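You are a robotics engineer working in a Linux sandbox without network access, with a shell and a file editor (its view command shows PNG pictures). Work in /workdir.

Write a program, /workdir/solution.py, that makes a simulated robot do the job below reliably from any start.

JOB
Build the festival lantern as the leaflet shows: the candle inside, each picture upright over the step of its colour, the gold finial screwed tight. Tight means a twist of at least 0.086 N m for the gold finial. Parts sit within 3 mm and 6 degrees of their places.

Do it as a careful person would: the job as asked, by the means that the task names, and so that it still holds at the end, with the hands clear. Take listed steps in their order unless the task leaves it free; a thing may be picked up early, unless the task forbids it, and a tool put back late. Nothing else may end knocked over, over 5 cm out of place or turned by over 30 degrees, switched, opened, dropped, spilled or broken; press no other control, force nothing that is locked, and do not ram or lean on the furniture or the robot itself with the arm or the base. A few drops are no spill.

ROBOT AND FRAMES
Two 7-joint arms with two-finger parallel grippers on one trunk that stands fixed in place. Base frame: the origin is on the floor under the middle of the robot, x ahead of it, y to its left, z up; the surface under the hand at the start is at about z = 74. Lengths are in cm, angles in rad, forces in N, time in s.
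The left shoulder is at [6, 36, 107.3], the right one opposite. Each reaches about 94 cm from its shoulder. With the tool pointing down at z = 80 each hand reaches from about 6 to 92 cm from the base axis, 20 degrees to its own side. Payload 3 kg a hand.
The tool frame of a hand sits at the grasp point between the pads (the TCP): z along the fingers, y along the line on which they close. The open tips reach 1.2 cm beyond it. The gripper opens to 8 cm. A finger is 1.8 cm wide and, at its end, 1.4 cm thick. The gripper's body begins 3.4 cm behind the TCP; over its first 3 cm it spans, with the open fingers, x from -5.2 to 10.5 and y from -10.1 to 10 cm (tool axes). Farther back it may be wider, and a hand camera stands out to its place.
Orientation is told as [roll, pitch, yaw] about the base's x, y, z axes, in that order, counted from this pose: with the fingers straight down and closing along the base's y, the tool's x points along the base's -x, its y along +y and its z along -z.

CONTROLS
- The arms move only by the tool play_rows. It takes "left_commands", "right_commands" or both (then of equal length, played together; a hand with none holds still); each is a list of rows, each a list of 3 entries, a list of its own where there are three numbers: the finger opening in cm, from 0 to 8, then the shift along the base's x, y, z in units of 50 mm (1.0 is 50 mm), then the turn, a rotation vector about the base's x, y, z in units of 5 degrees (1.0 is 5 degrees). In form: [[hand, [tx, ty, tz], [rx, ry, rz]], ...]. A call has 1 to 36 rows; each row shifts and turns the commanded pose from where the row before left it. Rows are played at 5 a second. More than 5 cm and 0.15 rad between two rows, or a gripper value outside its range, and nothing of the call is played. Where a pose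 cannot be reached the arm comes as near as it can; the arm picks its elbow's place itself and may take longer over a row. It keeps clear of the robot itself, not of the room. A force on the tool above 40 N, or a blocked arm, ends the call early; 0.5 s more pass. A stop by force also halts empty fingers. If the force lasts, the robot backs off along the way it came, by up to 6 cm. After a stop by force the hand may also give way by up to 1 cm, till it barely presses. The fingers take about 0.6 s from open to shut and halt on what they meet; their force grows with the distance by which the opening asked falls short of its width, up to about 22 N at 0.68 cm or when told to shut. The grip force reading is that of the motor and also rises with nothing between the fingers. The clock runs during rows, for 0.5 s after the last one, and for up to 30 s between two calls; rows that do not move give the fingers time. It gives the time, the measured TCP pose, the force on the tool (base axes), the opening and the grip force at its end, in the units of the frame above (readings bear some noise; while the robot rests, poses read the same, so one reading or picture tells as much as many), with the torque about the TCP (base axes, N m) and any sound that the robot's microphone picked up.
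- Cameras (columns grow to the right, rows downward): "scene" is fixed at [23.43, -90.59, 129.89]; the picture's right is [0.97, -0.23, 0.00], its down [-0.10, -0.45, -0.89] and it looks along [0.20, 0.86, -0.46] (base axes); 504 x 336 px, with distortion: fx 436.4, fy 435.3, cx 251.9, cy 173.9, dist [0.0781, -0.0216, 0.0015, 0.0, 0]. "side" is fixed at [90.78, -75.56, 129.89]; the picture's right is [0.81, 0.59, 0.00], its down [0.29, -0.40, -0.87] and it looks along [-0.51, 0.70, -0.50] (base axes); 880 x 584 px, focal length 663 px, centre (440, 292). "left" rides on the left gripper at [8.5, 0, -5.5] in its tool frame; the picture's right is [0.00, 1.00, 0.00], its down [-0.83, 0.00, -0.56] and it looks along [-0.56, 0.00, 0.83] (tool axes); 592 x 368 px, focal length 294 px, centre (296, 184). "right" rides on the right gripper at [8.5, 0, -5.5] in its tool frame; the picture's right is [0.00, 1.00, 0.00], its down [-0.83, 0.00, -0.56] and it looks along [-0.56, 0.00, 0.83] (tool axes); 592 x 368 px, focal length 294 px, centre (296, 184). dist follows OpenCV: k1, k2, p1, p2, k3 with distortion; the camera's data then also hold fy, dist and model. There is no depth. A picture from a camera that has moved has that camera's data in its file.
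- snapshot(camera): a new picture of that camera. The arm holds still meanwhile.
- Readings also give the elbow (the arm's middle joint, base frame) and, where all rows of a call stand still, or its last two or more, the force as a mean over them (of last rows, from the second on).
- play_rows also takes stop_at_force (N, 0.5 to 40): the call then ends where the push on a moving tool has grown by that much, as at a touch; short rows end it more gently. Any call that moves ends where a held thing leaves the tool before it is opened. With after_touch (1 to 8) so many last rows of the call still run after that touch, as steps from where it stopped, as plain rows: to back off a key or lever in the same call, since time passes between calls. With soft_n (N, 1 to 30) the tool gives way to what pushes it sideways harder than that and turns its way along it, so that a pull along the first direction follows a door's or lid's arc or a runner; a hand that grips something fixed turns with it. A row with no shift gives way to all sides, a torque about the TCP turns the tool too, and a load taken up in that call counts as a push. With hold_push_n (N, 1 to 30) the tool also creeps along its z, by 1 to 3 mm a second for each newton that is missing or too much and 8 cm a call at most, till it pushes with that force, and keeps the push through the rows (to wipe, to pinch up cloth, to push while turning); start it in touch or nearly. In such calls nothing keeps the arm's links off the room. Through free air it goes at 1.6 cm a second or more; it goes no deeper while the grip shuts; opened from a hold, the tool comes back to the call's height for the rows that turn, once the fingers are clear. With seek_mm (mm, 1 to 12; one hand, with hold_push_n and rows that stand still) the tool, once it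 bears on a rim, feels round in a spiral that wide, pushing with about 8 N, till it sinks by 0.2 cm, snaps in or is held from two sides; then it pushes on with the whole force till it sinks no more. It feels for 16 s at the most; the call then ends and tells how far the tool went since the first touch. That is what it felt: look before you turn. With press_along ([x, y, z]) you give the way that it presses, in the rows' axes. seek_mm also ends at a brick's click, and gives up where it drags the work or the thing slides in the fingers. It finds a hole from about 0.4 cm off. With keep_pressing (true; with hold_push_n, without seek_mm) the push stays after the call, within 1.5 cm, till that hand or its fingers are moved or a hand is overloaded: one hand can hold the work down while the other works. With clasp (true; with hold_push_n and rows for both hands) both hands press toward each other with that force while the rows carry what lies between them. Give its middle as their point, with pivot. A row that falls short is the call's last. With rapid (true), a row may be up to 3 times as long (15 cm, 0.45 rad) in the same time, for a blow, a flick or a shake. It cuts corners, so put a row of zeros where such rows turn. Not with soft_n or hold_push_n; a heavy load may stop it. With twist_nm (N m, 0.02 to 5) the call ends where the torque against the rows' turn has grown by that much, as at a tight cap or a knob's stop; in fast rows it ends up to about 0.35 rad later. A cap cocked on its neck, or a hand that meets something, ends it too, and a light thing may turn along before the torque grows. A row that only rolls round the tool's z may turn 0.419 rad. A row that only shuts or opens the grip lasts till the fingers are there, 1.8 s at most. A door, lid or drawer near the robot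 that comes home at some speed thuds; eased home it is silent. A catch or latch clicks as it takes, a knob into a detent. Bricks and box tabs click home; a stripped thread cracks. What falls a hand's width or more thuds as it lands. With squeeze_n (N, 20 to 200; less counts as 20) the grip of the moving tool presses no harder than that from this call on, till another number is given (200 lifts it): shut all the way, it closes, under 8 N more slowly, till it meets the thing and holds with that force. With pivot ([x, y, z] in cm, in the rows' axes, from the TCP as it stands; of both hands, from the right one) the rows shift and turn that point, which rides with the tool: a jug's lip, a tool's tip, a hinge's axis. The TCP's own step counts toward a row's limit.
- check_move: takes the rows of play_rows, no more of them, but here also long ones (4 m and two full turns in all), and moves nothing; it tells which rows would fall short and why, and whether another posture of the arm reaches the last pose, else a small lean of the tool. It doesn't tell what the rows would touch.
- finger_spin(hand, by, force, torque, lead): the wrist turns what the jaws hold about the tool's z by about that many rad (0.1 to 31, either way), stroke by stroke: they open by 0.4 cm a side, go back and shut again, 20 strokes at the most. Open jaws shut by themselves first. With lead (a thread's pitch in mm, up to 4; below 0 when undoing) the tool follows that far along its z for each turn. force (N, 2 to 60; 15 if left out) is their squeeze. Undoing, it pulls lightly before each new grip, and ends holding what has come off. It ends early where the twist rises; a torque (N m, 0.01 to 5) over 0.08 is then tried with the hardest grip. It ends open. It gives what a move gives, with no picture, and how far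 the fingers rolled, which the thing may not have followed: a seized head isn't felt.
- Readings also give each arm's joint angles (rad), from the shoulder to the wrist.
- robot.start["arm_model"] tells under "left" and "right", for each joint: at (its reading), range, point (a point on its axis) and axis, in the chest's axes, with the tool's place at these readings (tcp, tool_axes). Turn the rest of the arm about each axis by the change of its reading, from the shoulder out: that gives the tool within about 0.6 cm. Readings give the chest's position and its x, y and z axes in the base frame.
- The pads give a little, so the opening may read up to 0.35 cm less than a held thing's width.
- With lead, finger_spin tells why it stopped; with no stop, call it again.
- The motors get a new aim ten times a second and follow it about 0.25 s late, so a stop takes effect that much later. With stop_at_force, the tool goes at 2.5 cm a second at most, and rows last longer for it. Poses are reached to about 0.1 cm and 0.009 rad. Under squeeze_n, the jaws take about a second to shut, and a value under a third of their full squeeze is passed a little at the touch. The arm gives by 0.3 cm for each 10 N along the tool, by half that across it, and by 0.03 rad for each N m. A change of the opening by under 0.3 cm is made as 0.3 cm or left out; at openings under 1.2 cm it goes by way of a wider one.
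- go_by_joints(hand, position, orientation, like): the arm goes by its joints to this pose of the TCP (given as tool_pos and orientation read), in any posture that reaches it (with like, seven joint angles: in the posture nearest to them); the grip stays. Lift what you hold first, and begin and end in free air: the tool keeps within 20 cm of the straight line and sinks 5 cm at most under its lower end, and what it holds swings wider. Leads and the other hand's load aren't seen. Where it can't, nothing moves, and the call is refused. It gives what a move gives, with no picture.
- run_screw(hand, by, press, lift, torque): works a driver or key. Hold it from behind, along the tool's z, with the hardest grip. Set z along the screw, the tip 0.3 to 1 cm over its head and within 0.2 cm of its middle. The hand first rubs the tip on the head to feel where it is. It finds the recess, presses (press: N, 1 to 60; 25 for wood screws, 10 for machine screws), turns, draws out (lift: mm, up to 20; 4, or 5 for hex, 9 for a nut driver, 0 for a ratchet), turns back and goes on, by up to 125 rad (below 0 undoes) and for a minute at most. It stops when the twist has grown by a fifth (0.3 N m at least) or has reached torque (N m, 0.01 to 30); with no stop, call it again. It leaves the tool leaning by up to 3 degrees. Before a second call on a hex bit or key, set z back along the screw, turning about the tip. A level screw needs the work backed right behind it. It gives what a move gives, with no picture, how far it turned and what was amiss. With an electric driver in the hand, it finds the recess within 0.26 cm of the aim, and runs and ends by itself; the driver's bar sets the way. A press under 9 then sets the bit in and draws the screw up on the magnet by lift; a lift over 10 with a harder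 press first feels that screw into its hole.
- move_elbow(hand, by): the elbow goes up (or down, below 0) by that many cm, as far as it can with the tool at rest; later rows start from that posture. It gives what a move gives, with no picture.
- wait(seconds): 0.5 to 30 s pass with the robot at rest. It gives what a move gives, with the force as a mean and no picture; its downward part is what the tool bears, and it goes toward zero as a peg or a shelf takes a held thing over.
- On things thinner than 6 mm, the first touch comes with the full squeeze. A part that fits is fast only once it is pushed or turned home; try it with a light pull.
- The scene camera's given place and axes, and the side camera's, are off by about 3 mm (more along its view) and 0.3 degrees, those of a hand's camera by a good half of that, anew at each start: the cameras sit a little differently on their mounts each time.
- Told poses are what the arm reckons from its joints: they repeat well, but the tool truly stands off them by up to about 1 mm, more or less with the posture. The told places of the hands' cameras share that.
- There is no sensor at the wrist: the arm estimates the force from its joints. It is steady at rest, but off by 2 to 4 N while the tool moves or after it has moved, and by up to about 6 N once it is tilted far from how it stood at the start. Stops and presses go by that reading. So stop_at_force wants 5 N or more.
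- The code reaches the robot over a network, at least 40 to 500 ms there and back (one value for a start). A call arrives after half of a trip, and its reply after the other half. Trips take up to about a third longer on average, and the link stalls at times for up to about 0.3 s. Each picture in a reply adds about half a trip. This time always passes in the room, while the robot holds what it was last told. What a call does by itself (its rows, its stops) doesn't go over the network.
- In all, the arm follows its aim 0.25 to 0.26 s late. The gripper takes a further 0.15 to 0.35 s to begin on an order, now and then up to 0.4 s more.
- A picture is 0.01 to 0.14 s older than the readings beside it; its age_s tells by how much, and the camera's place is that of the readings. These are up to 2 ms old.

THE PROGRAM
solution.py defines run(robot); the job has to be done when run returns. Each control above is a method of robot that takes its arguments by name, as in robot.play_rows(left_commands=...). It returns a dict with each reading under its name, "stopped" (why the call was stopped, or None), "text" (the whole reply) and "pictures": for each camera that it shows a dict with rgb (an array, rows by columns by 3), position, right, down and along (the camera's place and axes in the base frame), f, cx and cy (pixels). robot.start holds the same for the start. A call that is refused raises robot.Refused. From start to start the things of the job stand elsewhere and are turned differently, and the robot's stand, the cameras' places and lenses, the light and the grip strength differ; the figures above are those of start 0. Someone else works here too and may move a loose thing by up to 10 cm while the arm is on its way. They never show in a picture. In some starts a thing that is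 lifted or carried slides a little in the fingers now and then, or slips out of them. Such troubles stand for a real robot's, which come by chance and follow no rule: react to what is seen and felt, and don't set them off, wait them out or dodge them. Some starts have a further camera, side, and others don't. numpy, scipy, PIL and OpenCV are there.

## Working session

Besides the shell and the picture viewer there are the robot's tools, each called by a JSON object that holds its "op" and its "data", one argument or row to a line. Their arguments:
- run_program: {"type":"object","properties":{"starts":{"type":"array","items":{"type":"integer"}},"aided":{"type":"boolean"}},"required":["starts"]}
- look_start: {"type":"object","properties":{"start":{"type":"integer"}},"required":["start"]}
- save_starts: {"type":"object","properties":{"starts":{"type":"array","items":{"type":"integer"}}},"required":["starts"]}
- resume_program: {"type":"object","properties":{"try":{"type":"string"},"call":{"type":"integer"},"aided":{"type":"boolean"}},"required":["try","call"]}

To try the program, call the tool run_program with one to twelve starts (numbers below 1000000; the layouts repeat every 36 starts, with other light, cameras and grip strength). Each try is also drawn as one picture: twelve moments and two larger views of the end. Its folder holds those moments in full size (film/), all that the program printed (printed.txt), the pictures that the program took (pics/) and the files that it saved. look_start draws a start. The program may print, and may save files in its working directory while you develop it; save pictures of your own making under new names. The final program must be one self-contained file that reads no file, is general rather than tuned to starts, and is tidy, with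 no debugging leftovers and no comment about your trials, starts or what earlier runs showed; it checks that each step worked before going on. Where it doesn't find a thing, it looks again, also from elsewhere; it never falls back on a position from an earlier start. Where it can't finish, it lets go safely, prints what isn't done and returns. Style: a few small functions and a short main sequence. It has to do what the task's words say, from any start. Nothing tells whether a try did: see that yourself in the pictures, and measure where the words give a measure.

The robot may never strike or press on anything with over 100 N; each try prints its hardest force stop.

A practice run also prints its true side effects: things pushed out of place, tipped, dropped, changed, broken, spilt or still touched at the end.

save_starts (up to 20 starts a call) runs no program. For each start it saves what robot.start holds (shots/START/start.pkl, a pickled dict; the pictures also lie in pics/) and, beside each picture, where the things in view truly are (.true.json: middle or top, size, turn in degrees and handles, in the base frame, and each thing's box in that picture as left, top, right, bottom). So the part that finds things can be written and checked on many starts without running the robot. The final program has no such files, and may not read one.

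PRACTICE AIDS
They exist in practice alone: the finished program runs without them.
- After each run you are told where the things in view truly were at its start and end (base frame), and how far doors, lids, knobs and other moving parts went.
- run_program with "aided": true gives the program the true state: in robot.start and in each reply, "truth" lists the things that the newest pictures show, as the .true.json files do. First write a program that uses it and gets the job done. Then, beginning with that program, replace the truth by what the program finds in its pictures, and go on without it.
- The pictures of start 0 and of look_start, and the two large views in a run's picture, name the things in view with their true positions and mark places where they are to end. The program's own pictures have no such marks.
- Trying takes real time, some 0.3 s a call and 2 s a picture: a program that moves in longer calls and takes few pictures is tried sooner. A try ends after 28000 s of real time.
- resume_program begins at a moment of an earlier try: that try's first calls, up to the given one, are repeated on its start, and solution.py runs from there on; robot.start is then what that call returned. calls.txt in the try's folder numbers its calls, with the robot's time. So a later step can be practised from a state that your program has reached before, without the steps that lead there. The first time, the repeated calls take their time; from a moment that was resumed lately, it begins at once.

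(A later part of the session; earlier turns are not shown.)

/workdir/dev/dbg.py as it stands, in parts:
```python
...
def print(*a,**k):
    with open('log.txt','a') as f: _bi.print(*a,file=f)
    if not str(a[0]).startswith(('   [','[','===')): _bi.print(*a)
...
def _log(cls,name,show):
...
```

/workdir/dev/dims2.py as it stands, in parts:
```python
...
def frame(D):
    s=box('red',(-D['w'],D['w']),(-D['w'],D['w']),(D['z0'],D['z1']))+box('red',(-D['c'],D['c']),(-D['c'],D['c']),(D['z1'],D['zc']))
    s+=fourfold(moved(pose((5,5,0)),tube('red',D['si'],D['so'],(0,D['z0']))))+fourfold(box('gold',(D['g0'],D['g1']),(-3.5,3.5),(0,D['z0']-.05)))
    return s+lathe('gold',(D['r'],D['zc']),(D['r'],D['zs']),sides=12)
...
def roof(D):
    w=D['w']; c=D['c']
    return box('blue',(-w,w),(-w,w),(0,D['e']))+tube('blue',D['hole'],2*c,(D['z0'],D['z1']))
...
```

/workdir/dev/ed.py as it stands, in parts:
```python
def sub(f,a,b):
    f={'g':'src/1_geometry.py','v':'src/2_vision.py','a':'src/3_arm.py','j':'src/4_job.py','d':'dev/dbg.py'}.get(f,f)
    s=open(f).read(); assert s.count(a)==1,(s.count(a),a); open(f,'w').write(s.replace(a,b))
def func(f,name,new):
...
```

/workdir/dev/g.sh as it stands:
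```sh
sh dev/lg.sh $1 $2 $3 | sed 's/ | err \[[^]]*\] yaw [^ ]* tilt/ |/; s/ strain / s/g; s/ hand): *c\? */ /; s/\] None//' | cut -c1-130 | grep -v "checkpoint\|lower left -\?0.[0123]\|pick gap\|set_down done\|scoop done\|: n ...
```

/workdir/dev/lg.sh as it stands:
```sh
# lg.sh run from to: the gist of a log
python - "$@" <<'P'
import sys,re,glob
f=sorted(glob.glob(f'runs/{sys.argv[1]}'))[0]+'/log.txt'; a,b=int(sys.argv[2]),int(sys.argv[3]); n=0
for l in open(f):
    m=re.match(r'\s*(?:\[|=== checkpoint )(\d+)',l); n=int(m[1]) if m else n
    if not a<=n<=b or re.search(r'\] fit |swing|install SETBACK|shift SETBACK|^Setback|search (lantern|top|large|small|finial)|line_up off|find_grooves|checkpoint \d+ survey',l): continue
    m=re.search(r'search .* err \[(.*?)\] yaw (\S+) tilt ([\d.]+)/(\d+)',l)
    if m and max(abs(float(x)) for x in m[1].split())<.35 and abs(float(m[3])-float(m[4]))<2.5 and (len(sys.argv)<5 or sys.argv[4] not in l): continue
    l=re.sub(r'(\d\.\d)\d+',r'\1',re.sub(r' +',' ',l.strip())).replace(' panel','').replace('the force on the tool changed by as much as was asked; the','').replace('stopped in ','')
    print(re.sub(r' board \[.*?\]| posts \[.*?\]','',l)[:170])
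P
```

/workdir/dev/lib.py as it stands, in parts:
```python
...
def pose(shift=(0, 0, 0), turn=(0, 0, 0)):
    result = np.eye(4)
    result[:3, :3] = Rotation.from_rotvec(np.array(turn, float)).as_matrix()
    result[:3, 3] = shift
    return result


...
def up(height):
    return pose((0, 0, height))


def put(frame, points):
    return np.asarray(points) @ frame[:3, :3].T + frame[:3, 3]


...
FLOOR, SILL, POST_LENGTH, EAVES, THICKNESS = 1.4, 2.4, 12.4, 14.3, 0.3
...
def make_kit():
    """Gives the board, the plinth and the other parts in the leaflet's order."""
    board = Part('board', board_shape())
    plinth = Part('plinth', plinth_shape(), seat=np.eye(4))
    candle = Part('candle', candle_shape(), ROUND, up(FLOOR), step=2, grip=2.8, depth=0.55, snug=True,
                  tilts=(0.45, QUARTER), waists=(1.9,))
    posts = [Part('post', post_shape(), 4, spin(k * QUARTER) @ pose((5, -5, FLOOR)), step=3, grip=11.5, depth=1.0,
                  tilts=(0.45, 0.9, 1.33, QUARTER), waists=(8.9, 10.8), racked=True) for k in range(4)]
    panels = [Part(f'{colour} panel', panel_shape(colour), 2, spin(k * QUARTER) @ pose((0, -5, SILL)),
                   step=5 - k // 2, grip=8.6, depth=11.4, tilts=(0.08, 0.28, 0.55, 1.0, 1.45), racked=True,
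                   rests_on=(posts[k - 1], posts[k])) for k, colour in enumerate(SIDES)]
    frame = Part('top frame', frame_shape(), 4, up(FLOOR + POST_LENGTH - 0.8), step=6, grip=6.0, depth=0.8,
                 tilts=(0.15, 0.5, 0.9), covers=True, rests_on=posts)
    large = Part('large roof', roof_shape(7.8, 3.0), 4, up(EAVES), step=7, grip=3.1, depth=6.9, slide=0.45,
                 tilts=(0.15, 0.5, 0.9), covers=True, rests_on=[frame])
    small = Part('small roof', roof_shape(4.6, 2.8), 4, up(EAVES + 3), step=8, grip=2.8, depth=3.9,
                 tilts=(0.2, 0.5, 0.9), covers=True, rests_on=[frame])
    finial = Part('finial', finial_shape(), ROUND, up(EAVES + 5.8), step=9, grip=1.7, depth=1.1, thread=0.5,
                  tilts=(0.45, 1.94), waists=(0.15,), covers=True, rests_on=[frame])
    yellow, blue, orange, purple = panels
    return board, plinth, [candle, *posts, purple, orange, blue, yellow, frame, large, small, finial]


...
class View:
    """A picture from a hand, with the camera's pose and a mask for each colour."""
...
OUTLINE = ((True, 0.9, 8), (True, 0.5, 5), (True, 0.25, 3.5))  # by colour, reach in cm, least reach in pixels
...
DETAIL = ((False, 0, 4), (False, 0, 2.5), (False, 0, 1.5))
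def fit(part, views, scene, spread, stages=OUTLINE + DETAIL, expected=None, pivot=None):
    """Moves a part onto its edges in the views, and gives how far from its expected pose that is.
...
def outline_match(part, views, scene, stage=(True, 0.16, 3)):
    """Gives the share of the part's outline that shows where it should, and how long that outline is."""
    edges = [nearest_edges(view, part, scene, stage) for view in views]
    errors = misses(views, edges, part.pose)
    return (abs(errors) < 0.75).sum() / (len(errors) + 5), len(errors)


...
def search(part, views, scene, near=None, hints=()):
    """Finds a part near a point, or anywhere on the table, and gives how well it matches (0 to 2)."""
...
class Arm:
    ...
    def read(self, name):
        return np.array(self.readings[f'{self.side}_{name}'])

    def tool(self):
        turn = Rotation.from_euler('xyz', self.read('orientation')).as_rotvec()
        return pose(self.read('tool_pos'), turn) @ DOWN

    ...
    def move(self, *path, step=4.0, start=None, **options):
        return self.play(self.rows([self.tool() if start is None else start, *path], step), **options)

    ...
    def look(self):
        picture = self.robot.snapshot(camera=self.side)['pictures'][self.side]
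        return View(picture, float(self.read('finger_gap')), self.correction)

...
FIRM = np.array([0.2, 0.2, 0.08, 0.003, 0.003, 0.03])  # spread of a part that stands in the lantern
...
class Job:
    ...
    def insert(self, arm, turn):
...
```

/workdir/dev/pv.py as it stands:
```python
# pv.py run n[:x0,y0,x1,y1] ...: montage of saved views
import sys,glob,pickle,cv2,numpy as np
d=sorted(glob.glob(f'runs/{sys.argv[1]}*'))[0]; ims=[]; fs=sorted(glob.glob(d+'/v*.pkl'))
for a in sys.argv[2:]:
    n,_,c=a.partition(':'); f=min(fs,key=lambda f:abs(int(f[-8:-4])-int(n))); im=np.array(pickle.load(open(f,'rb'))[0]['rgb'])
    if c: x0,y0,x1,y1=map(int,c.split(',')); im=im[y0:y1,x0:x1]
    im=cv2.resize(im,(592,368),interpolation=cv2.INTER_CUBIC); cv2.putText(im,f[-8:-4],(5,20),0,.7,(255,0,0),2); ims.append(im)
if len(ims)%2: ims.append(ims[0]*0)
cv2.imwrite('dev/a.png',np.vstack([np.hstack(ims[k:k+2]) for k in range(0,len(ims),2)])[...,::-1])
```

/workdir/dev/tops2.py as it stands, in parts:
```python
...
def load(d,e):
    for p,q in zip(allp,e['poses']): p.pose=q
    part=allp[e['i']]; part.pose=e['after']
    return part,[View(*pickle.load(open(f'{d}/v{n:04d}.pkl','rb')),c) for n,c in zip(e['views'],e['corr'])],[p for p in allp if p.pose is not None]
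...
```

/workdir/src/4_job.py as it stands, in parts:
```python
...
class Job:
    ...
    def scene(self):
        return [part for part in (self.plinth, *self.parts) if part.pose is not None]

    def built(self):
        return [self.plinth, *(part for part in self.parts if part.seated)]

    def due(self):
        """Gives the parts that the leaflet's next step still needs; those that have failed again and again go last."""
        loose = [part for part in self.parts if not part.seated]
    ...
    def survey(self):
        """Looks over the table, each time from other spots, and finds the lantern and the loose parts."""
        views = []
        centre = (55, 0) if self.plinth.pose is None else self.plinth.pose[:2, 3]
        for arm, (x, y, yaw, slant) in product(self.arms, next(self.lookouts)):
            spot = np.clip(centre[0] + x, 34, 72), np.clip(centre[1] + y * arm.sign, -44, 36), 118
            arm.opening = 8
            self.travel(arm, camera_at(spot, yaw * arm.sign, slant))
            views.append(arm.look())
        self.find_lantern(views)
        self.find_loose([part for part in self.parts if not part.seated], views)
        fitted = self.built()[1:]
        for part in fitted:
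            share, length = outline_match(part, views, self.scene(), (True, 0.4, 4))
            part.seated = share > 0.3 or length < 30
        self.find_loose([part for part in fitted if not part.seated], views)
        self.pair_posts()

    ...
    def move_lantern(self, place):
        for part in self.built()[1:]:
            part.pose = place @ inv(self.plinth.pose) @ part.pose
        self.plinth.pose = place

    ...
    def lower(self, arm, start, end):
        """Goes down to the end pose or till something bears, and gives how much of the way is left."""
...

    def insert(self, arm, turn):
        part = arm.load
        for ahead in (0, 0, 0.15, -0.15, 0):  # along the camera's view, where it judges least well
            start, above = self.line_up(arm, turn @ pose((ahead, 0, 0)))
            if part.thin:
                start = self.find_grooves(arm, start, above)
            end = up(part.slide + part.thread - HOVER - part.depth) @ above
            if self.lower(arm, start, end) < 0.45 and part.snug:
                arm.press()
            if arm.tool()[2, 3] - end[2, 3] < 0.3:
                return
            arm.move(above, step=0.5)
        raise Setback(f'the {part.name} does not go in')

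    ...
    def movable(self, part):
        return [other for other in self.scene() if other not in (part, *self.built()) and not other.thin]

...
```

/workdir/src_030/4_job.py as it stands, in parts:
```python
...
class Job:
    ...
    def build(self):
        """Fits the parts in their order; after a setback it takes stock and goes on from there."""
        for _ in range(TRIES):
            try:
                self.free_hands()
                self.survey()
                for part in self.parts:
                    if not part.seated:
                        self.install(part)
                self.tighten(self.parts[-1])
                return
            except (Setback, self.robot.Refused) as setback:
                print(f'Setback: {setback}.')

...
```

View /workdir/dev/a.png

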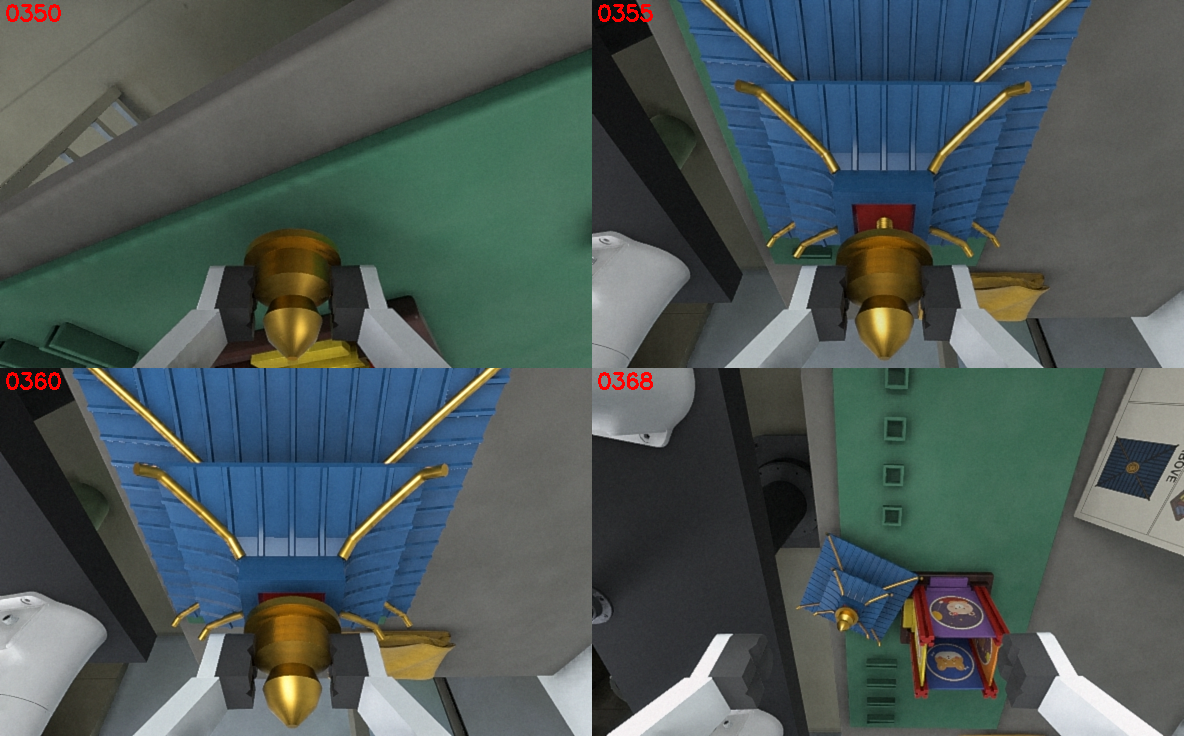

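```bash
cd /workdir; for d in runs/05[0-9]_* runs/060_* runs/04[0-9]_*; do awk -v d=$d '/plan finial/{f=1} f&&/\] lower /{print d, $0} f&&/check_seated finial/{print d, $0; f=0}' $d/log.txt 2>/dev/null | cut -c6-140; done | awk '{printf "%s | ", $0; if (/check_seated/) print ""}' | sed 's/posts \[\]//g; s/check_seated finial//' | cut -c1-230 | tail -70
```

```text
058_start10 [368] lower left 0.43 f [ 2.  -0.5  1.9]  | 058_start10 [377] lower left 0.49 f [1.6 0.3 1.3]  | 058_start10 [384] lower left 0.46 f [1.2 0.6 1.9]  | 058_start10 [391] lower left 0.04 f [0.6 0.8 3.3]  | 058_start10 [39
058_start12 [444] lower left -0.17 f [-1.   1.6 -0.1]  | 058_start12 [447]  [-0.037 -0.062  0.663  0.013 -0.    -0.001] | 
058_start15 [355] lower left 0.12 f [-0.7  0.5  2.9]  | 058_start15 [358]  [-0.005 -0.081  0.586 -0.003 -0.002  0.004] | 
058_start16 [356] lower left 0.01 f [ 0.7 -1.2  4.7]  | 058_start16 [359]  [ 0.053 -0.019  0.568  0.001  0.002  0.015] | 
058_start17 [368] lower left -0.02 f [ 1.9 -1.8  1.2]  | 058_start17 [371]  [ 0.036 -0.017  0.61  -0.002  0.001 -0.006] | 
058_start18 [352] lower left -0.10 f [ 0.4 -0.7  0.9]  | 058_start18 [355]  [-0.044  0.077  0.497 -0.004 -0.005  0.009] | 
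058_start20 [379] lower left -0.03 f [ 0.6 -0.3  0.7]  | 058_start20 [382]  [-0.051 -0.013  0.532  0.002  0.008  0.021] | 
058_start22 [354] lower left 0.06 f [0.4 0.5 3.8]  | 058_start22 [357]  [0.064 0.028 0.569 0.002 0.005 0.011] | 
058_start23 [700] lower left -0.02 f [-0.8  0.8  0.8]  | 058_start23 [703]  [-0.015 -0.014  0.585  0.003 -0.004  0.001] | 
058_start24 [379] lower left 0.04 f [0.2 0.8 3.6]  | 058_start24 [382]  [-0.029 -0.012  0.589  0.007  0.002 -0.008] | 
058_start26 [403] lower left -0.03 f [0.5 1.2 3.9]  | 058_start26 [406]  [ 0.054  0.142  0.498  0.001  0.005 -0.007] | 
058_start27 [514] lower left -0.00 f [-1.1 -0.7  3.7]  | 058_start27 [517]  [ 0.037 -0.017  0.657 -0.014  0.001  0.024] | 
060_start10 [366] lower left 0.05 f [-0.4 -0.4  8. ]  | 060_start10 [369]  [-0.071 -0.029  0.477  0.002 -0.009  0.012] | 
060_start12 [377] lower left 0.05 f [0.4 1.  2. ]  | 060_start12 [380]  [-0.061 -0.031  0.712  0.011  0.002  0.019] | 
060_start23 [503] lower left 0.05 f [-0.8  0.7  4.7]  | 060_start23 [506]  [ 0.037 -0.031  0.498  0.012 -0.009  0.01 ] | 
060_start27 [415] lower left 0.07 f [-0.7 -1.6  3.8]  | 060_start27 [418]  [ 0.048  0.079  0.737 -0.013 -0.003  0.032] | 
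060_start28 [387] lower left 0.12 f [0.5 1.3 4.5]  | 060_start28 [390]  [ 0.107  0.009  0.522  0.005 -0.005 -0.019] | 
060_start32 [356] lower left 0.31 f [-1.8  0.1  7.1]  | 060_start32 [363] lower left 10.91 f [-1.  -0.2  0.5]  | 060_start36 [402] lower left 0.06 f [-0.5  0.7  4.1]  | 060_start36 [405]  [-0.007  0.011  0.615 -0.004 -0.004 -0.016
060_start38 [364] lower left -0.09 f [-1.8 -1.5  4.7]  | 060_start38 [367]  [-0.014  0.129  0.609 -0.01  -0.008  0.012] | 
060_start39 [361] lower left 0.24 f [1.3 0.8 2.1]  | 060_start39 [364]  [ 0.039  0.009  0.646 -0.    -0.005  0.006] | 
060_start40 [342] lower left -0.02 f [-1.2  1.2  1.4]  | 060_start40 [345]  [ 0.03   0.014  0.673  0.002 -0.007  0.012] | 
060_start41 [367] lower left 0.14 f [-1.3  1.1  2.2]  | 060_start41 [370]  [-0.176  0.07   0.524 -0.004  0.002  0.022] | 
060_start43 [358] lower left 0.11 f [-0.4  0.9  5.2]  | 060_start43 [361]  [-0.096 -0.044  0.583  0.001 -0.007 -0.014] | 
043_start55 [353] lower left 0.10 f [-0.5  1.8  0.5] posts [0, 0, 0, 0] | 043_start55 [356]  [0.08  0.045 0.487 0.005 0.007 0.001] | 
043_start67 [358] lower left 0.15 f [0.8 1.1 5.8] posts [0, 0, 0, 0] | 043_start67 [361]  [ 0.105 -0.08   0.544  0.001 -0.002 -0.006] | 
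044_start42 [445] lower left -0.10 f [-0.3  2.  -1. ] posts [0, 0, 0, 0] | 044_start42 [498] lower left 0.04 f [0.1 0.1 2. ] posts [0, 0, 0, 0] | 044_start42 [501]  [ 0.024  0.059  0.517 -0.004  0.004  0.026] | 
047_start101 [372] lower left -0.07 f [0.3 1.  2.2] posts [0, 0, 0, 0] | 047_start101 [375]  [-0.012  0.03   0.556 -0.006  0.002 -0.002] | 
047_start104 [413] lower left -0.00 f [0.4 0.7 3. ] posts [0, 0, 0, 0] | 047_start104 [416]  [-0.001 -0.044  0.572  0.002  0.004  0.017] | 
047_start72 [413] lower left 0.03 f [-0.7  0.1  2.5] posts [0, 0, 0, 0] | 047_start72 [416]  [-0.06  -0.068  0.651  0.006 -0.001 -0.   ] | 
047_start73 [388] lower left 0.19 f [1.1 0.9 3.8] posts [0, 0, 0, 0] | 047_start73 [391]  [ 0.044 -0.093  0.641  0.008 -0.003  0.004] | 
047_start75 [411] lower left 0.01 f [0.7 0.  1.7] posts [0, 0, 0, 0] | 047_start75 [414]  [ 0.065  0.031  0.529  0.003 -0.001 -0.007] | 
047_start80 [414] lower left 0.03 f [-0.6 -0.6  3.1] posts [0, 0, 0, 0] | 047_start80 [417]  [ 0.012 -0.106  0.589  0.009 -0.006  0.003] | 
047_start85 [411] lower left 0.13 f [-0.6 -0.7  3.5] posts [0, 0, 0, 0] | 047_start85 [414]  [-0.107 -0.052  0.638  0.013  0.002  0.002] | 
047_start93 [440] lower left 0.22 f [-1.3  1.9  5.7] posts [0, 0, 0, 0] | 047_start93 [443]  [-0.016 -0.009  0.598 -0.006 -0.005 -0.037] | 
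047_start93 [482] lower left -0.08 f [1.3 1.  2.8] posts [0, 0, 0, 0] | 
```

```bash
cd /workdir; sh dev/g.sh 060_start12 250 560 | cut -c1-200 | tail -30; sed -n '/plan finial/,$p' runs/060_start12/log.txt | cut -c1-180 | head -70
```

```text
[259] plan top frame: left take [47.7 18.4 81.3] lean 0 yaw -90 s0.0 give [49.6 -4.2 94.8] lean 0 yaw -109 s0.0
[285] plan large roof: right take [ 56.4 -35.6 78.4] lean 0 yaw 46 s0.0 give [49.7 -4.2 93.6] lean 0 yaw 72 s0.0
[317] plan small roof: left take [53. 32.6 76.9] lean 0 yaw -82 s0.0 give [49.5 -4.2 96. ] lean 0 yaw -109 s0.0
[327] inspect small roof at [52.7 32.7 76.2] tilt 11 slope 89
[328] plan small roof: left take [52.8 33. 77.7] lean 4 yaw -87 s0.1 give [49.7 -4.2 96. ] lean 8 yaw -109 s0.1
[354] plan finial: right take [ 30.9 -12.4 77. ] lean 0 yaw 31 s0.2 give [49.7 -4.2 97.7] lean 0 yaw 72 s0.0
[384] confirm SETBACK the lantern is not where it was
[384] tighten SETBACK the lantern is not where it was
[399] confirm SETBACK the finial does not sit in its place
[399] tighten SETBACK the finial does not sit in its place
[414] confirm finial [-0.0 -0.0 0.7 -0.0 0.0 -0.0]
[414] fell_home finial
[419] confirm finial [-0.0 -0.1 0.7 0.0 -0.0 0.0]
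[424] finger_spin None 17.9 7 [[49.4, -4.2, 97.5], [-0.4, 0.9, -1.2]]
[425] finger_spin None 15.7 6 [[49.3, -4.3, 97.3], [0.1, -0.4, -0.5]]
[426] STOP the twist at the wrist rose to the torque asked for [
[426] finger_spin the twist at the wrist rose to the torque asked for 4.1 4 [[49.2, -4.2, 97.2], [-0.5, 0.4, -1.3]]
[432] confirm finial [ 0.0 -0.0 0.1 0.0 0.0 -0.0]
[432] tighten tight [ 0.0 -0.0 0.1 0.0 0.0 -0.0]
The lantern is built and the finial is tight.
cpu 106
[354] plan finial: right take [ 30.9 -12.4  77. ] lean 0 yaw 31 strain 0.2 give [49.7 -4.2 97.7] lean 0 yaw 72 strain 0.0
   [356] fit lantern d=[-0.127 -0.008  0.107  0.002  0.    -0.004] out=0.70/243 det=0.63/493
   [356] fit top frame d=[ 0.028 -0.009 -0.223 -0.002 -0.005  0.004] out=0.86/32 det=0.77/62
   [358] swing right [2.7, -40.9, 139.39] moved 0.03
   [362] search finial 1.69 at [ 30.653 -12.367  76.939] tilt 0.1 yaw 33.0
   [366] fit finial d=[ 0.048 -0.01  -0.051  0.001 -0.002  0.01 ] out=0.96/117 det=0.50/242
   [368] fit finial d=[ 0.024  0.006  0.01   0.001 -0.001 -0.002] out=0.96/116 det=0.49/235
   [371] fit finial (held) d=[ 0.065  0.002 -0.091 -0.    -0.005 -0.   ] out=0.87/78 det=0.45/187
[371] pick gap 2.46 force 25.1
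   [374] fit finial (held) d=[ 0.027 -0.004 -0.07  -0.014 -0.007 -0.   ] out=0.84/78 det=0.64/186
   [374] fit lantern d=[-0.022 -0.019  0.008 -0.001 -0.     0.003] out=0.69/206 det=0.62/483
   [376] fit lantern d=[-0.017 -0.056  0.03  -0.002 -0.    -0.001] out=0.74/163 det=0.63/380
[376] line_up off [ 0.003 -0.037  1.649 -0.002  0.003  0.003] f [ 0.4  1.1 -1.9]
[377] lower left 0.05 f [0.4 1.  2. ] posts []
   [380] fit finial d=[-0.036 -0.122  0.595  0.011  0.002  0.012] out=0.84/95 det=0.71/238
[380] check_seated finial [-0.061 -0.031  0.712  0.011  0.002  0.019]
=== checkpoint 380 finial
   [384] fit lantern d=[-0.006  0.393 -0.029  0.    -0.002  0.003] out=0.38/619 det=0.34/1443
[384] confirm SETBACK the lantern is not where it was
[384] tighten SETBACK the lantern is not where it was
Setback: the lantern is not where it was.
   [386] swing right [1.3, -34.9, 139.59] moved 0.02
   [395] search lantern 0.99 at [49.692 -4.176 86.938] tilt 0.2 yaw -18.8
=== checkpoint 395 survey
   [399] fit lantern d=[-0.093  0.324  0.077 -0.    -0.002  0.007] out=0.40/575 det=0.34/1395
   [399] fit finial d=[-0.029 -0.456  0.506  0.004 -0.001  0.002] out=0.90/191 det=0.69/478
[399] confirm SETBACK the finial does not sit in its place
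[399] tighten SETBACK the finial does not sit in its place
Setback: the finial does not sit in its place.
   [409] search lantern 0.96 at [49.675 -4.206 85.851] tilt 0.1 yaw -18.7
   [409] search finial 1.02 at [49.635 -4.189 97.612] tilt 0.8 yaw -23.9
=== checkpoint 409 survey
   [414] fit lantern d=[-0.013  0.036  0.     0.001  0.002  0.007] out=0.85/487 det=0.73/1364
   [414] fit finial d=[-0.018 -0.078  0.497 -0.003  0.001 -0.005] out=0.96/200 det=0.77/491
[414] confirm finial [-0.018 -0.077  0.747 -0.003  0.001 -0.005]
[414] fell_home finial
=== checkpoint 414 finial
   [419] fit lantern d=[-0.095 -0.087  0.072 -0.004 -0.002 -0.004] out=0.48/462 det=0.47/1301
   [419] fit finial d=[-0.025 -0.099  0.489  0.008 -0.001  0.009] out=0.93/195 det=0.69/480
[419] confirm finial [-0.025 -0.1    0.739  0.008 -0.001  0.009]
   [423] fit finial d=[-0.015 -0.009  0.019  0.002  0.002 -0.003] out=0.86/106 det=0.56/239
[424] finger_spin None 17.977 7 [[49.43, -4.2, 97.51], [-0.4, 0.9, -1.2]]
[425] finger_spin None 15.708 6 [[49.3, -4.3, 97.3], [0.1, -0.4, -0.5]]
   [426] STOP the twist at the wrist rose to the torque asked for [] None
[426] finger_spin the twist at the wrist rose to the torque asked for 4.102 4 [[49.26, -4.28, 97.23], [-0.5, 0.4, -1.3]]
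   [432] fit lantern d=[ 0.008 -0.05   0.018  0.003 -0.003  0.002] out=0.79/530 det=0.69/1406
   [432] fit finial d=[ 0.014 -0.096 -0.091  0.006  0.006 -0.004] out=0.90/187 det=0.75/481
[432] confirm finial [ 0.014 -0.096  0.159  0.006  0.006 -0.004]
[432] tighten tight [ 0.014 -0.096  0.159  0.006  0.006 -0.004]
The lantern is built and the finial is tight.
cpu 106
```

```bash
cd /workdir; for d in runs/058_* runs/060_*; do awk -v d=$d '/plan finial/{f=1} f&&/fit top frame/{if(!g){printf "%s %s ", d, $0; g=1}} f&&/\] lower /{print " LEFT", $4; exit}' $d/log.txt | cut -c6-150; done; python dev/pv.py 060_start12 382 384 397 399 412 414; cat dev/h6.py | head -60
```

```text
 0.43
 -0.17
 0.12
 0.01
 -0.02
 -0.10
 -0.03
 0.06
 -0.02
 0.04
 -0.03
 -0.00
060_start10    [346] fit top frame d=[-0.11  -0.02  -0.202  0.002 -0.001 -0.008] out=0.83/30 det=0.62/65  LEFT 0.05
060_start12    [356] fit top frame d=[ 0.028 -0.009 -0.223 -0.002 -0.005  0.004] out=0.86/32 det=0.77/62  LEFT 0.05
060_start23    [481] fit top frame d=[ 0.186 -0.059 -0.047  0.002 -0.001 -0.017] out=0.63/33 det=0.63/54  LEFT 0.05
060_start27    [396] fit top frame d=[-0.014  0.036 -0.091  0.002  0.001 -0.004] out=0.85/34 det=0.68/62  LEFT 0.07
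060_start28    [365] fit top frame d=[ 0.116 -0.041 -0.08  -0.001 -0.001  0.004] out=0.80/30 det=0.75/65  LEFT 0.12
060_start32    [335] fit top frame d=[ 0.225  0.026 -0.168 -0.     0.     0.007] out=0.85/28 det=0.71/63  LEFT 0.31
060_start36    [381] fit top frame d=[-0.014  0.045  0.107  0.001 -0.     0.001] out=0.85/35 det=0.76/70  LEFT 0.06
060_start38    [334] fit top frame d=[-0.051  0.189 -0.077 -0.002  0.002  0.039] out=0.49/32 det=0.67/55  LEFT -0.09
060_start39    [341] fit top frame d=[ 0.282 -0.006 -0.192 -0.001 -0.001  0.016] out=0.86/30 det=0.77/65  LEFT 0.24
060_start40    [321] fit top frame d=[0.024 0.046 0.089 0.001 0.    0.002] out=0.87/34 det=0.75/69  LEFT -0.02
060_start41    [347] fit top frame d=[-0.12   0.156 -0.09   0.002 -0.     0.046] out=0.81/27 det=0.75/55  LEFT 0.14
060_start43    [339] fit top frame d=[ 0.091 -0.024  0.006  0.001 -0.001 -0.018] out=0.83/30 det=0.82/61  LEFT 0.11
# regression of search on saved views with truth
import sys,glob,re,pickle,importlib
sys.path.insert(0,'dev')
import numpy as np
np.set_printoptions(precision=2,suppress=True,linewidth=200)
L=importlib.import_module(sys.argv[1])
out={}
for run in sorted(glob.glob('runs/047*')+glob.glob('runs/058*')):
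    shots=pickle.load(open(f'{run}/shots.pkl','rb'))
    for l in open(f'{run}/log.txt'):
        m=re.search(r'\[(\d+)\] search (finial|candle|small roof|large roof) ',l)
        if not m: continue
        n=int(m[1]); s=[s for s in shots[n] if s['name']==m[2]][0]
        if len(s['views'])>2 and 'roof' in m[2]: continue
        board,plinth,parts=L.make_kit(); allp=[plinth]+parts
        for p,x in zip(allp,s['poses']): p.pose=x
        part=allp[s['i']]; part.pose=s['before']
        views=[L.View(*pickle.load(open(f'{run}/v{v:04d}.pkl','rb')),c) for v,c in zip(s['views'],s['corr'])]
        sc=L.search(part,views,[p for p in allp if p.pose is not None],part.middle() if len(views)==2 else None)
        out[run[5:],n,m[2]]=(len(views),round(sc,2),part.middle(),round(np.degrees(L.tilt_of(part.pose)),1))
        pickle.dump(out,open(f'dev/h6_{sys.argv[1]}.pkl','wb'))
```

View /workdir/dev/a.png

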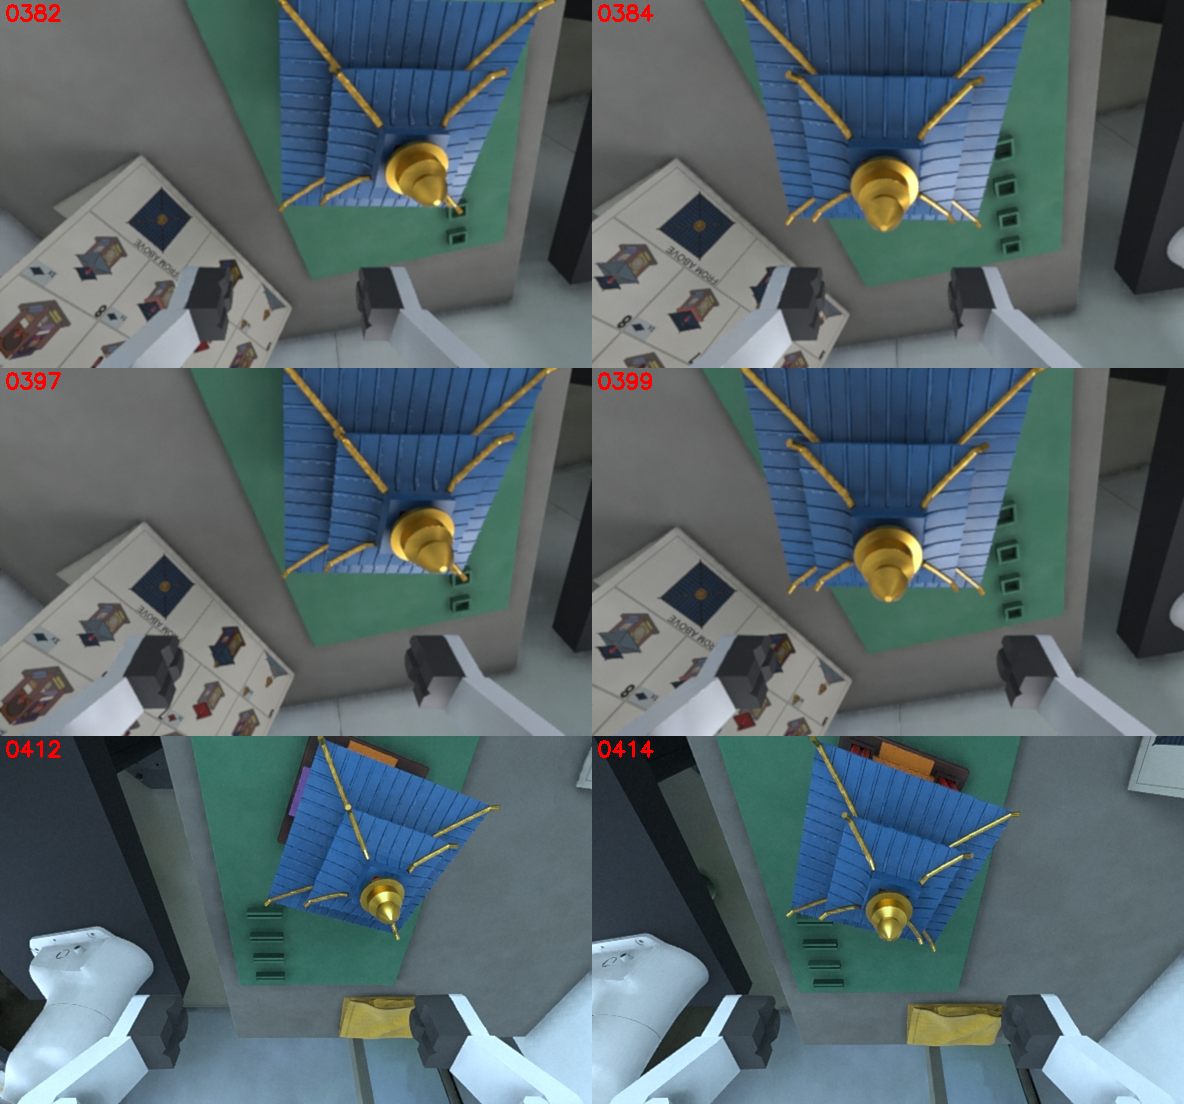

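```bash
cd /workdir; cat dev/dbg.py; cat dev/ed.py; cat mk.sh res.sh lib.sh; cat dev/t_run.py dev/t_res.py
```

```text
# ---- development only
import pickle as _pk, time as _tm, functools as _ft
np.set_printoptions(precision=3,suppress=True,linewidth=200)
_N=[0]; _pic=[0]
import builtins as _bi
def print(*a,**k):
    with open('log.txt','a') as f: _bi.print(*a,file=f)
    if not str(a[0]).startswith(('   [','[','===')): _bi.print(*a)
class _Rob:
    def __init__(s,r): s._r=r; s.start=r.start; s.Refused=r.Refused
    def __getattr__(s,n):
        f=getattr(s._r,n)
        def g(**k):
            r=f(**k); _N[0]+=1
            if n=='check_move' and 'short' in r['text']: print(f'   [{_N[0]}] check:',r['text'][:150])
            if r.get('stopped'): print(f'   [{_N[0]}] STOP',r['stopped'][:90],[(r.get(h+'_wrist_force'),r.get(h+'_tool_pos')) for h in('left','right') if h+'_commands' in k],r.get('sound'))
            if n=='go_by_joints': print(f'   [{_N[0]}] swing',k['hand'],r[k['hand']+'_elbow'],'moved',round(norm(np.array(k['position'])-r[k['hand']+'_tool_pos']),2))
            if n=='finger_spin' or 'twist_nm' in k or 'seek_mm' in k: print(f'[{_N[0]}]',n,r.get('stopped'),r.get('fingers rolled'),r.get('strokes'),[r.get(k['hand']+x) for x in('_tool_pos','_wrist_force')] if 'hand' in k else '')
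            return r
        return g
def _tw(T): return np.r_[T[:3,3],turn_of(T)]
_fit=fit; _insearch=[0]; _shots={}
def fit(part,views,scene,spread,*a,**k):
    p0=part.pose; r=_fit(part,views,scene,spread,*a,**k)
    if not _insearch[0] and not np.array_equal(spread,GRIPPED): _told(part,views,scene,p0)
    return r
_mh=Job.measure_hold
def _mh2(s,arm):
    v=_mh(s,arm); _told(arm.load,[v],s.scene(),v.tool@inv(arm.grasp),' (held)'); return v
Job.measure_hold=_mh2
def _told(part,views,scene,p0,tag=''):
    m,n=outline_match(part,views,scene); e=misses(views,[nearest_edges(v,part,scene,DETAIL[-1]) for v in views],part.pose)
    print(f'   [{_N[0]}] fit {part.name}{tag} d={_tw(inv(p0)@part.pose)} out={m:.2f}/{n} det={(abs(e)<.5).mean() if len(e) else 0:.2f}/{len(e)}'+_true(part))
    _keep(part,views,scene,p0)
def _keep(part,views,scene,p0):
    if part.name in('lantern','board'): return
    _shots.setdefault(_N[0],[]).append(dict(name=part.name,i=([_job.plinth]+_job.parts).index(part),before=p0,after=part.pose,poses=[p.pose for p in [_job.plinth]+_job.parts],views=[v.n for v in views],corr=[inv(v.told)@v.camera for v in views]))
_search=search
def search(part,views,scene,*a,**k):
    _insearch[0]=1; p0=part.pose; s=_search(part,views,scene,*a,**k); _insearch[0]=0
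    print(f'   [{_N[0]}] search {part.name} {s:.2f} at {part.middle()} tilt {np.degrees(tilt_of(part.pose)):.1f} yaw {np.degrees(lean_and_yaw(part.pose)[1]):.1f}'+_true(part)); _keep(part,views,scene,p0); return s
_truth=[None]
def _true(part):
    th=_truth[0]
    if not th: return ''
    if isinstance(th,dict): th=th.get('things',[])
    key={'top frame':'frame'}.get(part.name,part.name).replace(' panel',' picture')
    c=[t for t in th if key in t['name'] and 'centre' in t]
    if not c: return ''
    t=min(c,key=lambda t:norm(np.array(t['centre'])-part.middle()))
    return f" | err {(part.middle()-t['centre']).round(2)} yaw {np.degrees(wrap(lean_and_yaw(part.pose)[1]-np.radians(t['yaw']),QUARTER)):.1f} tilt {np.degrees(tilt_of(part.pose)):.1f}/{t['tilt']}"
_look=Arm.look; _views={}
def _look2(s):
    r=s.robot.snapshot(camera=s.side); p=r['pictures'][s.side]; v=View(p,float(s.read('finger_gap')),s.correction); v.n=_N[0]; p=dict(p,truth=r.get('truth')); _truth[0]=r.get('truth')
    _pk.dump((p,float(s.read('finger_gap'))),open(f'v{v.n:04d}.pkl','wb')); return v
Arm.look=_look2
def _log(cls,name,show):
    f=getattr(cls,name,None)
    if f is None: return
    def g(s,*a,**k):
        try: r=f(s,*a,**k)
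        except Setback as e: print(f'[{_N[0]}] {name} SETBACK {e}'); raise
        t=show(s,r,*a)
        if t: print(f'[{_N[0]}] {name}',t)
        return r
    setattr(cls,name,g)
def _desc(a,T): c=a.coordinates(T); return f'{c[:3].round(1)} lean {np.degrees(norm(c[3:6])):.0f} yaw {np.degrees(c[6]):.0f} strain {a.strain(T):.1f}'
_log(Job,'plan',lambda s,r,p,g,*a:f'{p.name}: none' if not r else f'{p.name}: {r[0].side} take {_desc(r[0],p.pose@r[1])} give {_desc(r[0],r[2]@r[1])}')
def _elb(a):
    c=np.cross(a.wrist(a.tool())-a.shoulder,(0,0,1)); return (a.read('elbow')-a.shoulder)@c/norm(c)
_cross=Job.cross
def _cross2(s,a,g):
    _cross(s,a,g); d=apart(a.tool(),g)
    if d[0]>0.4 or d[1]>0.03 or abs(_elb(a))>6: print(f'   [{_N[0]}] cross {a.side} short {d[0]:.2f} {d[1]:.2f} elbow {_elb(a):.1f} {a.read("elbow")} at {_desc(a,a.tool())}')
Job.cross=_cross2
def _posts():
    th=_truth[0] or []
    if isinstance(th,dict): th=th.get('things',[])
    return [t['tilt'] for t in th if 'post' in t['name']]
_log(Job,'find_grooves',lambda s,r,*a:f'posts {_posts()}')
_log(Arm,'calibrate',lambda a,r:f'{_tw(a.correction)}')
_log(Job,'pick',lambda s,r,a,*x:f"gap {a.read('finger_gap')} force {a.read('grip_force')}")
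_log(Job,'line_up',lambda s,r,a,t:f"off {_tw(inv(s.seat_of(a.load)@t)@a.load.pose)} f {a.read('wrist_force')}")
_log(Job,'lower',lambda s,r,a,*x:f"left {r:.2f} f {a.read('wrist_force')} posts {_posts()}")
_log(Job,'check_seated',lambda s,r,a,p:f"{p.name} {_tw(inv(s.plinth.pose@p.seat)@p.pose)}")
_log(Job,'confirm',lambda s,r,a,p,h:f'{p.name} {_tw(inv(s.seat_of(p))@p.pose)}')
_log(Job,'fell_home',lambda s,r,p:r and p.name)
_log(Job,'set_down',lambda s,r,a,p:'done')
_log(Job,'inspect',lambda s,r,p:f"{p.name} at {p.middle()} tilt {np.degrees(tilt_of(p.pose)):.0f} slope {np.degrees(np.arccos(abs(p.pose[2,1]))):.0f} board {_tw(s.board.pose)}"+_true(p))
_log(Job,'scoop',lambda s,r,p:r and 'done')
_log(Job,'make_room',lambda s,r,p:f'{r}')
_log(Job,'clear_lane',lambda s,r,p,f,l:r and f'to {l[-1]}')
_log(Job,'retrieve',lambda s,r,p:_ckpt('shifted '+p.name))
_sc=scooping
def scooping(h,l,s,b,c):
    r=_sc(h,l,s,b,c)
    if c>1: print(f'[{_N[0]}] scooping length {l} slope {h[2,1]:.2f} across {h[:2,1]} z {r[0][1][2,3]*10:.1f}')
    return r
_tr=Arm.trace
def _tr2(a,s,p): print(f'[{_N[0]}] trace from z {s[2,3]*10:.1f} to {p[0][1][2,3]*10:.1f} f',a.read('wrist_force')); return _tr(a,s,p)
Arm.trace=_tr2
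_log(Job,'plough',lambda s,r,a,sd,p,q:f'{q.name} along {p.name}')
_log(Job,'lift',lambda s,r,a,p,g:f"gap {a.read('finger_gap')}" if p.lies() else '')
_log(Job,'drag',lambda s,r,p:f'{r} to {put(inv(s.board.pose),p.middle())}')
_log(Job,'tighten',lambda s,r,p:f'tight {_tw(inv(s.seat_of(p))@p.pose)}')
_log(Job,'survey',lambda s,r:_ckpt('survey'))
_log(Job,'install',lambda s,r,p:_ckpt(p.name))
def _ckpt(tag):
    _pk.dump(dict(n=_N[0],poses=[(p.pose,p.seated,p.home) for p in [_job.plinth]+_job.parts],board=_job.board.pose,corr=[a.correction for a in _job.arms],op=[a.opening for a in _job.arms]),open(f'ck{_N[0]:04d}.pkl','wb')); print(f'=== checkpoint {_N[0]} {tag}')
    _pk.dump(_shots,open('shots.pkl','wb'))
def _load(job,f):
    c=_pk.load(open(f,'rb')); _N[0]=c['n']; job.board.pose=c.get('board')
    for p,(a,b,st) in zip([job.plinth]+job.parts,c['poses']): p.pose,p.seated,p.home=a,b,st
    for a,x,o in zip(job.arms,c['corr'],c['op']): a.correction,a.opening=x,o
_init=Job.__init__
def _init2(s,robot):
    global _job; _job=s; _init(s,robot)
Job.__init__=_init2
_catch=Exception
def _guard(f):
    import traceback
    try: f()
    except _catch as e: print('CRASH',repr(e)[:200],[(t.name,t.lineno) for t in traceback.extract_tb(e.__traceback__)][-4:])
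    finally: _pk.dump(_shots,open('shots.pkl','wb'))
def sub(f,a,b):
    f={'g':'src/1_geometry.py','v':'src/2_vision.py','a':'src/3_arm.py','j':'src/4_job.py','d':'dev/dbg.py'}.get(f,f)
    s=open(f).read(); assert s.count(a)==1,(s.count(a),a); open(f,'w').write(s.replace(a,b))
def func(f,name,new):
    import re
    f={'g':'src/1_geometry.py','v':'src/2_vision.py','a':'src/3_arm.py','j':'src/4_job.py','d':'dev/dbg.py'}.get(f,f)
    L=open(f).read().split('\n'); i=[k for k,l in enumerate(L) if re.match(rf'\s*def {name}\(',l)]; assert len(i)==1,(name,i); i=i[0]
    ind=len(L[i])-len(L[i].lstrip()); j=i+1
    while j<len(L) and (not L[j].strip() or len(L[j])-len(L[j].lstrip())>ind): j+=1
    while not L[j-1].strip(): j-=1
    L[i:j]=new.strip('\n').split('\n') if new.strip() else []
    open(f,'w').write('\n'.join(L))
cat src/[1-4]*.py dev/dbg.py ${1:-dev/t_run.py} > solution.py
sh lib.sh
# res.sh run ckpt [tail]: builds a dev program that resumes from a checkpoint
sh lib.sh
cat src/[1-4]*.py dev/dbg.py > solution.py
python - "$1" "$2" >> solution.py <<'PY'
import sys,glob,base64,pickle
f=sorted(glob.glob(f'runs/{sys.argv[1]}*'))[0]+f'/ck{int(sys.argv[2]):04d}.pkl'
print(f"_CK={base64.b64encode(open(f,'rb').read())!r}")
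print(f"_AM={base64.b64encode(pickle.dumps(pickle.load(open('shots/0/start.pkl','rb'))['arm_model']))!r}")
PY
cat dev/hd.py ${3:-dev/t_res.py} >> solution.py
cat src/[1-4]*.py > dev/lib.py
_run=run
def run(robot):
    _guard(lambda:(_run(_Rob(robot)),print('cpu',round(_tm.process_time()))))
_run=run
def run(robot):
    global Job
    job=_resume(robot); job.get_ready=lambda:None; Job=lambda r:job
    _guard(lambda:_run(robot))
```

```bash
cd /workdir; sh lib.sh; cat > dev/h7.py <<'E'
# which part predicts the stud best; lantern fit with and without the finial
import sys,glob,re,pickle
sys.path.insert(0,'dev')
import numpy as np
np.set_printoptions(precision=2,suppress=True,linewidth=200)
import lib as L
from lib import *
for run in sorted(glob.glob('runs/060*')):
    shots=pickle.load(open(f'{run}/shots.pkl','rb')); log=open(f'{run}/log.txt').read(); log=log[log.index('plan finial'):]
    n=int(re.search(r'\[(\d+)\] fit top frame',log)[1]); s=[s for s in shots[n] if s['name']=='top frame'][0]
    board,plinth,parts=L.make_kit(); allp=[plinth]+parts
    for p,x in zip(allp,s['poses']): p.pose=x
    V=lambda s:[L.View(*pickle.load(open(f'{run}/v{v:04d}.pkl','rb')),c) for v,c in zip(s['views'],s['corr'])]
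    views=V(s); frame,large,small,fin=parts[-4:]; scene=[p for p in allp if p.pose is not None]
    a=put(frame.pose,(0,0,7.1)); lan=put(plinth.pose,(0,0,EAVES+5.8))
    fit(small,views,scene,FIRM,OUTLINE[-2:]+DETAIL,plinth.pose@small.seat,np.eye(4)); b=put(small.pose,(0,0,2.8))
    m=re.search(r'\[(\d+)\] fit finial d.*\n\[\d+\] check_seated',log)
    if not m: print(run,'frame-small',a-b); continue
    s2=[s for s in shots[int(m[1])] if s['name']=='finial'][-1]; c=s2['after'][:3,3]
    m=re.search(r'\[(\d+)\] fit finial d.*\n\[\d+\] confirm finial',log); s3=[s for s in shots[int(m[1])] if s['name']=='finial'][-1]; d=s3['after'][:3,3]
    R=views[0].tool[:3,:3]
    print(run[9:],'frame',(a-d)@R,'small',(b-d)@R,'lantern',(lan-d)@R,'check',(c-d)@R)
E
python dev/h7.py
```

```text
start10 frame [-0.2  -0.11  0.52] small [-0.05 -0.13  0.36] lantern [-0.04 -0.13  0.35] check [-0.12 -0.1  -0.12]
start12 frame [0.01 0.09 0.64] small [0.09 0.05 0.52] lantern [0.1  0.06 0.51] check [ 0.14  0.12 -0.2 ]
start23 frame [-0.    0.09  0.55] small [-0.05  0.02  0.5 ] lantern [-0.05  0.02  0.51] check [-0.02  0.04  0.01]
start27 frame [-0.04 -0.01  0.74] small [-0.04 -0.04  0.67] lantern [-0.05 -0.03  0.67] check [ 0.03  0.02 -0.06]
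start28 frame [-0.16  0.05  0.67] small [-0.09  0.07  0.64] lantern [-0.1   0.07  0.64] check [-0.2   0.08  0.11]
runs/060_start32 frame-small [ 0.03 -0.18 -0.17]
start36 frame [0.04 0.   0.6 ] small [0.02 0.   0.64] lantern [-0.03  0.01  0.69] check [-0.03  0.02  0.08]
start38 frame [-0.03 -0.03  0.61] small [-0.02 -0.12  0.62] lantern [-0.03 -0.11  0.63] check [ 0.01 -0.01 -0.02]
start39 frame [-0.06 -0.02  0.76] small [ 0.06 -0.03  0.65] lantern [ 0.07 -0.03  0.63] check [ 0.03 -0.02 -0.01]
start40 frame [0.08 0.03 0.51] small [ 0.01 -0.03  0.63] lantern [ 0.02 -0.02  0.62] check [-0.02 -0.01 -0.05]
start41 frame [ 0.11 -0.01  0.64] small [0.22 0.04 0.52] lantern [0.23 0.04 0.51] check [-0.01 -0.03  0.01]
start43 frame [-0.12 -0.01  0.69] small [-0.06  0.06  0.66] lantern [-0.17  0.05  0.72] check [-0.07  0.01  0.14]
```

```bash
cd /workdir; cp -r src src_060; cat > dev/e1.py <<'E'
import sys; sys.path.insert(0,'dev')
from ed import *
sub('g',"covers=True, rests_on=[frame])\n    yellow","covers=True, rests_on=[frame, small])\n    yellow")
func('j','built','''
    def built(self):
        """Gives the parts that make up the lantern so far, but for one that may stand high on its thread."""
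        return [self.plinth, *(part for part in self.parts if part.seated and not part.thread)]
''')
sub('j',"fitted = self.built()[1:]","fitted = [part for part in self.parts if part.seated]")
sub('j',"""        for part in self.built()[1:]:
            part.pose = place @ inv(self.plinth.pose) @ part.pose
""","""        for part in self.parts:
            if part.seated:
                part.pose = place @ inv(self.plinth.pose) @ part.pose
""")
sub('j',"return [other for other in self.scene() if other not in (part, *self.built()) and not other.thin]",
 "return [other for other in self.scene()[1:] if other is not part and not other.seated and not other.thin]")
sub('j',"    def insert(self, arm, turn):",'''    def on_thread(self, arm):
        """Tells by a light pull whether the held part has caught its thread: the roof under it then comes along."""
        part, low = arm.load, arm.look()
        roof, part.pose = copy(part.rests_on[-1]), low.tool @ arm.hold
        fit(roof, [low], [part], FIRM)
        arm.move(up(0.5) @ low.tool, start=low.tool, step=0.25)
        high, matches = arm.look(), []
        part.pose = high.tool @ arm.hold
        for roof.pose in (roof.pose, high.tool @ inv(low.tool) @ roof.pose):
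            matches.append(outline_match(roof, [high], [part], DETAIL[-1])[0])
        if caught := matches[1] > matches[0]:
            self.lower(arm, high.tool, low.tool)
        return caught

    def insert(self, arm, turn):''')
sub('j',"""            if arm.tool()[2, 3] - end[2, 3] < 0.3:
                return
""","""            short = arm.tool()[2, 3] - end[2, 3]
            if short < 0.15 or (self.on_thread(arm) if part.thread else short < 0.3):
                return
""")
sub('d',"_log(Job,'scoop',","_log(Job,'on_thread',lambda s,r,a:f'{r} f {a.read(\"wrist_force\")}')\n_log(Job,'scoop',")
E
python dev/e1.py; grep -n "built()" src/4_job.py; cat dev/hd.py; cat dev/t_h.py | head -30
```

```text
219:        return Part('lantern', joined(*self.built()), pose=self.plinth.pose)
381:        lantern, built = self.lantern(), self.built()
def _resume(robot):
    import base64
    open('ck.pkl','wb').write(base64.b64decode(_CK))
    r=_Rob(robot); r.start=dict(robot.start); r.start.update({k:v for k,v in robot.wait(seconds=0.5).items() if k!='pictures'})
    if 'arm_model' not in r.start: r.start['arm_model']=_pk.loads(base64.b64decode(_AM))
    job=Job(r); _load(job,'ck.pkl'); _N[0]+=1; return job
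def run(robot):
    job=_resume(robot)
    def go():
        part=job.due()[0]
        mh=Job.measure_hold
        def mh2(s,arm):
            v=mh(s,arm); th=_truth[0]
            if isinstance(th,dict): th=th.get('things',[])
            t=[t for t in th if part.name.split()[0] in t['name']]
            print('[0] truth',t,'tool',_tw(v.tool@DOWN),'hold',_tw(arm.grasp@arm.hold))
            return v
        Job.measure_hold=mh2
        job.attempt(lambda:job.install(part))
    _guard(go)
```

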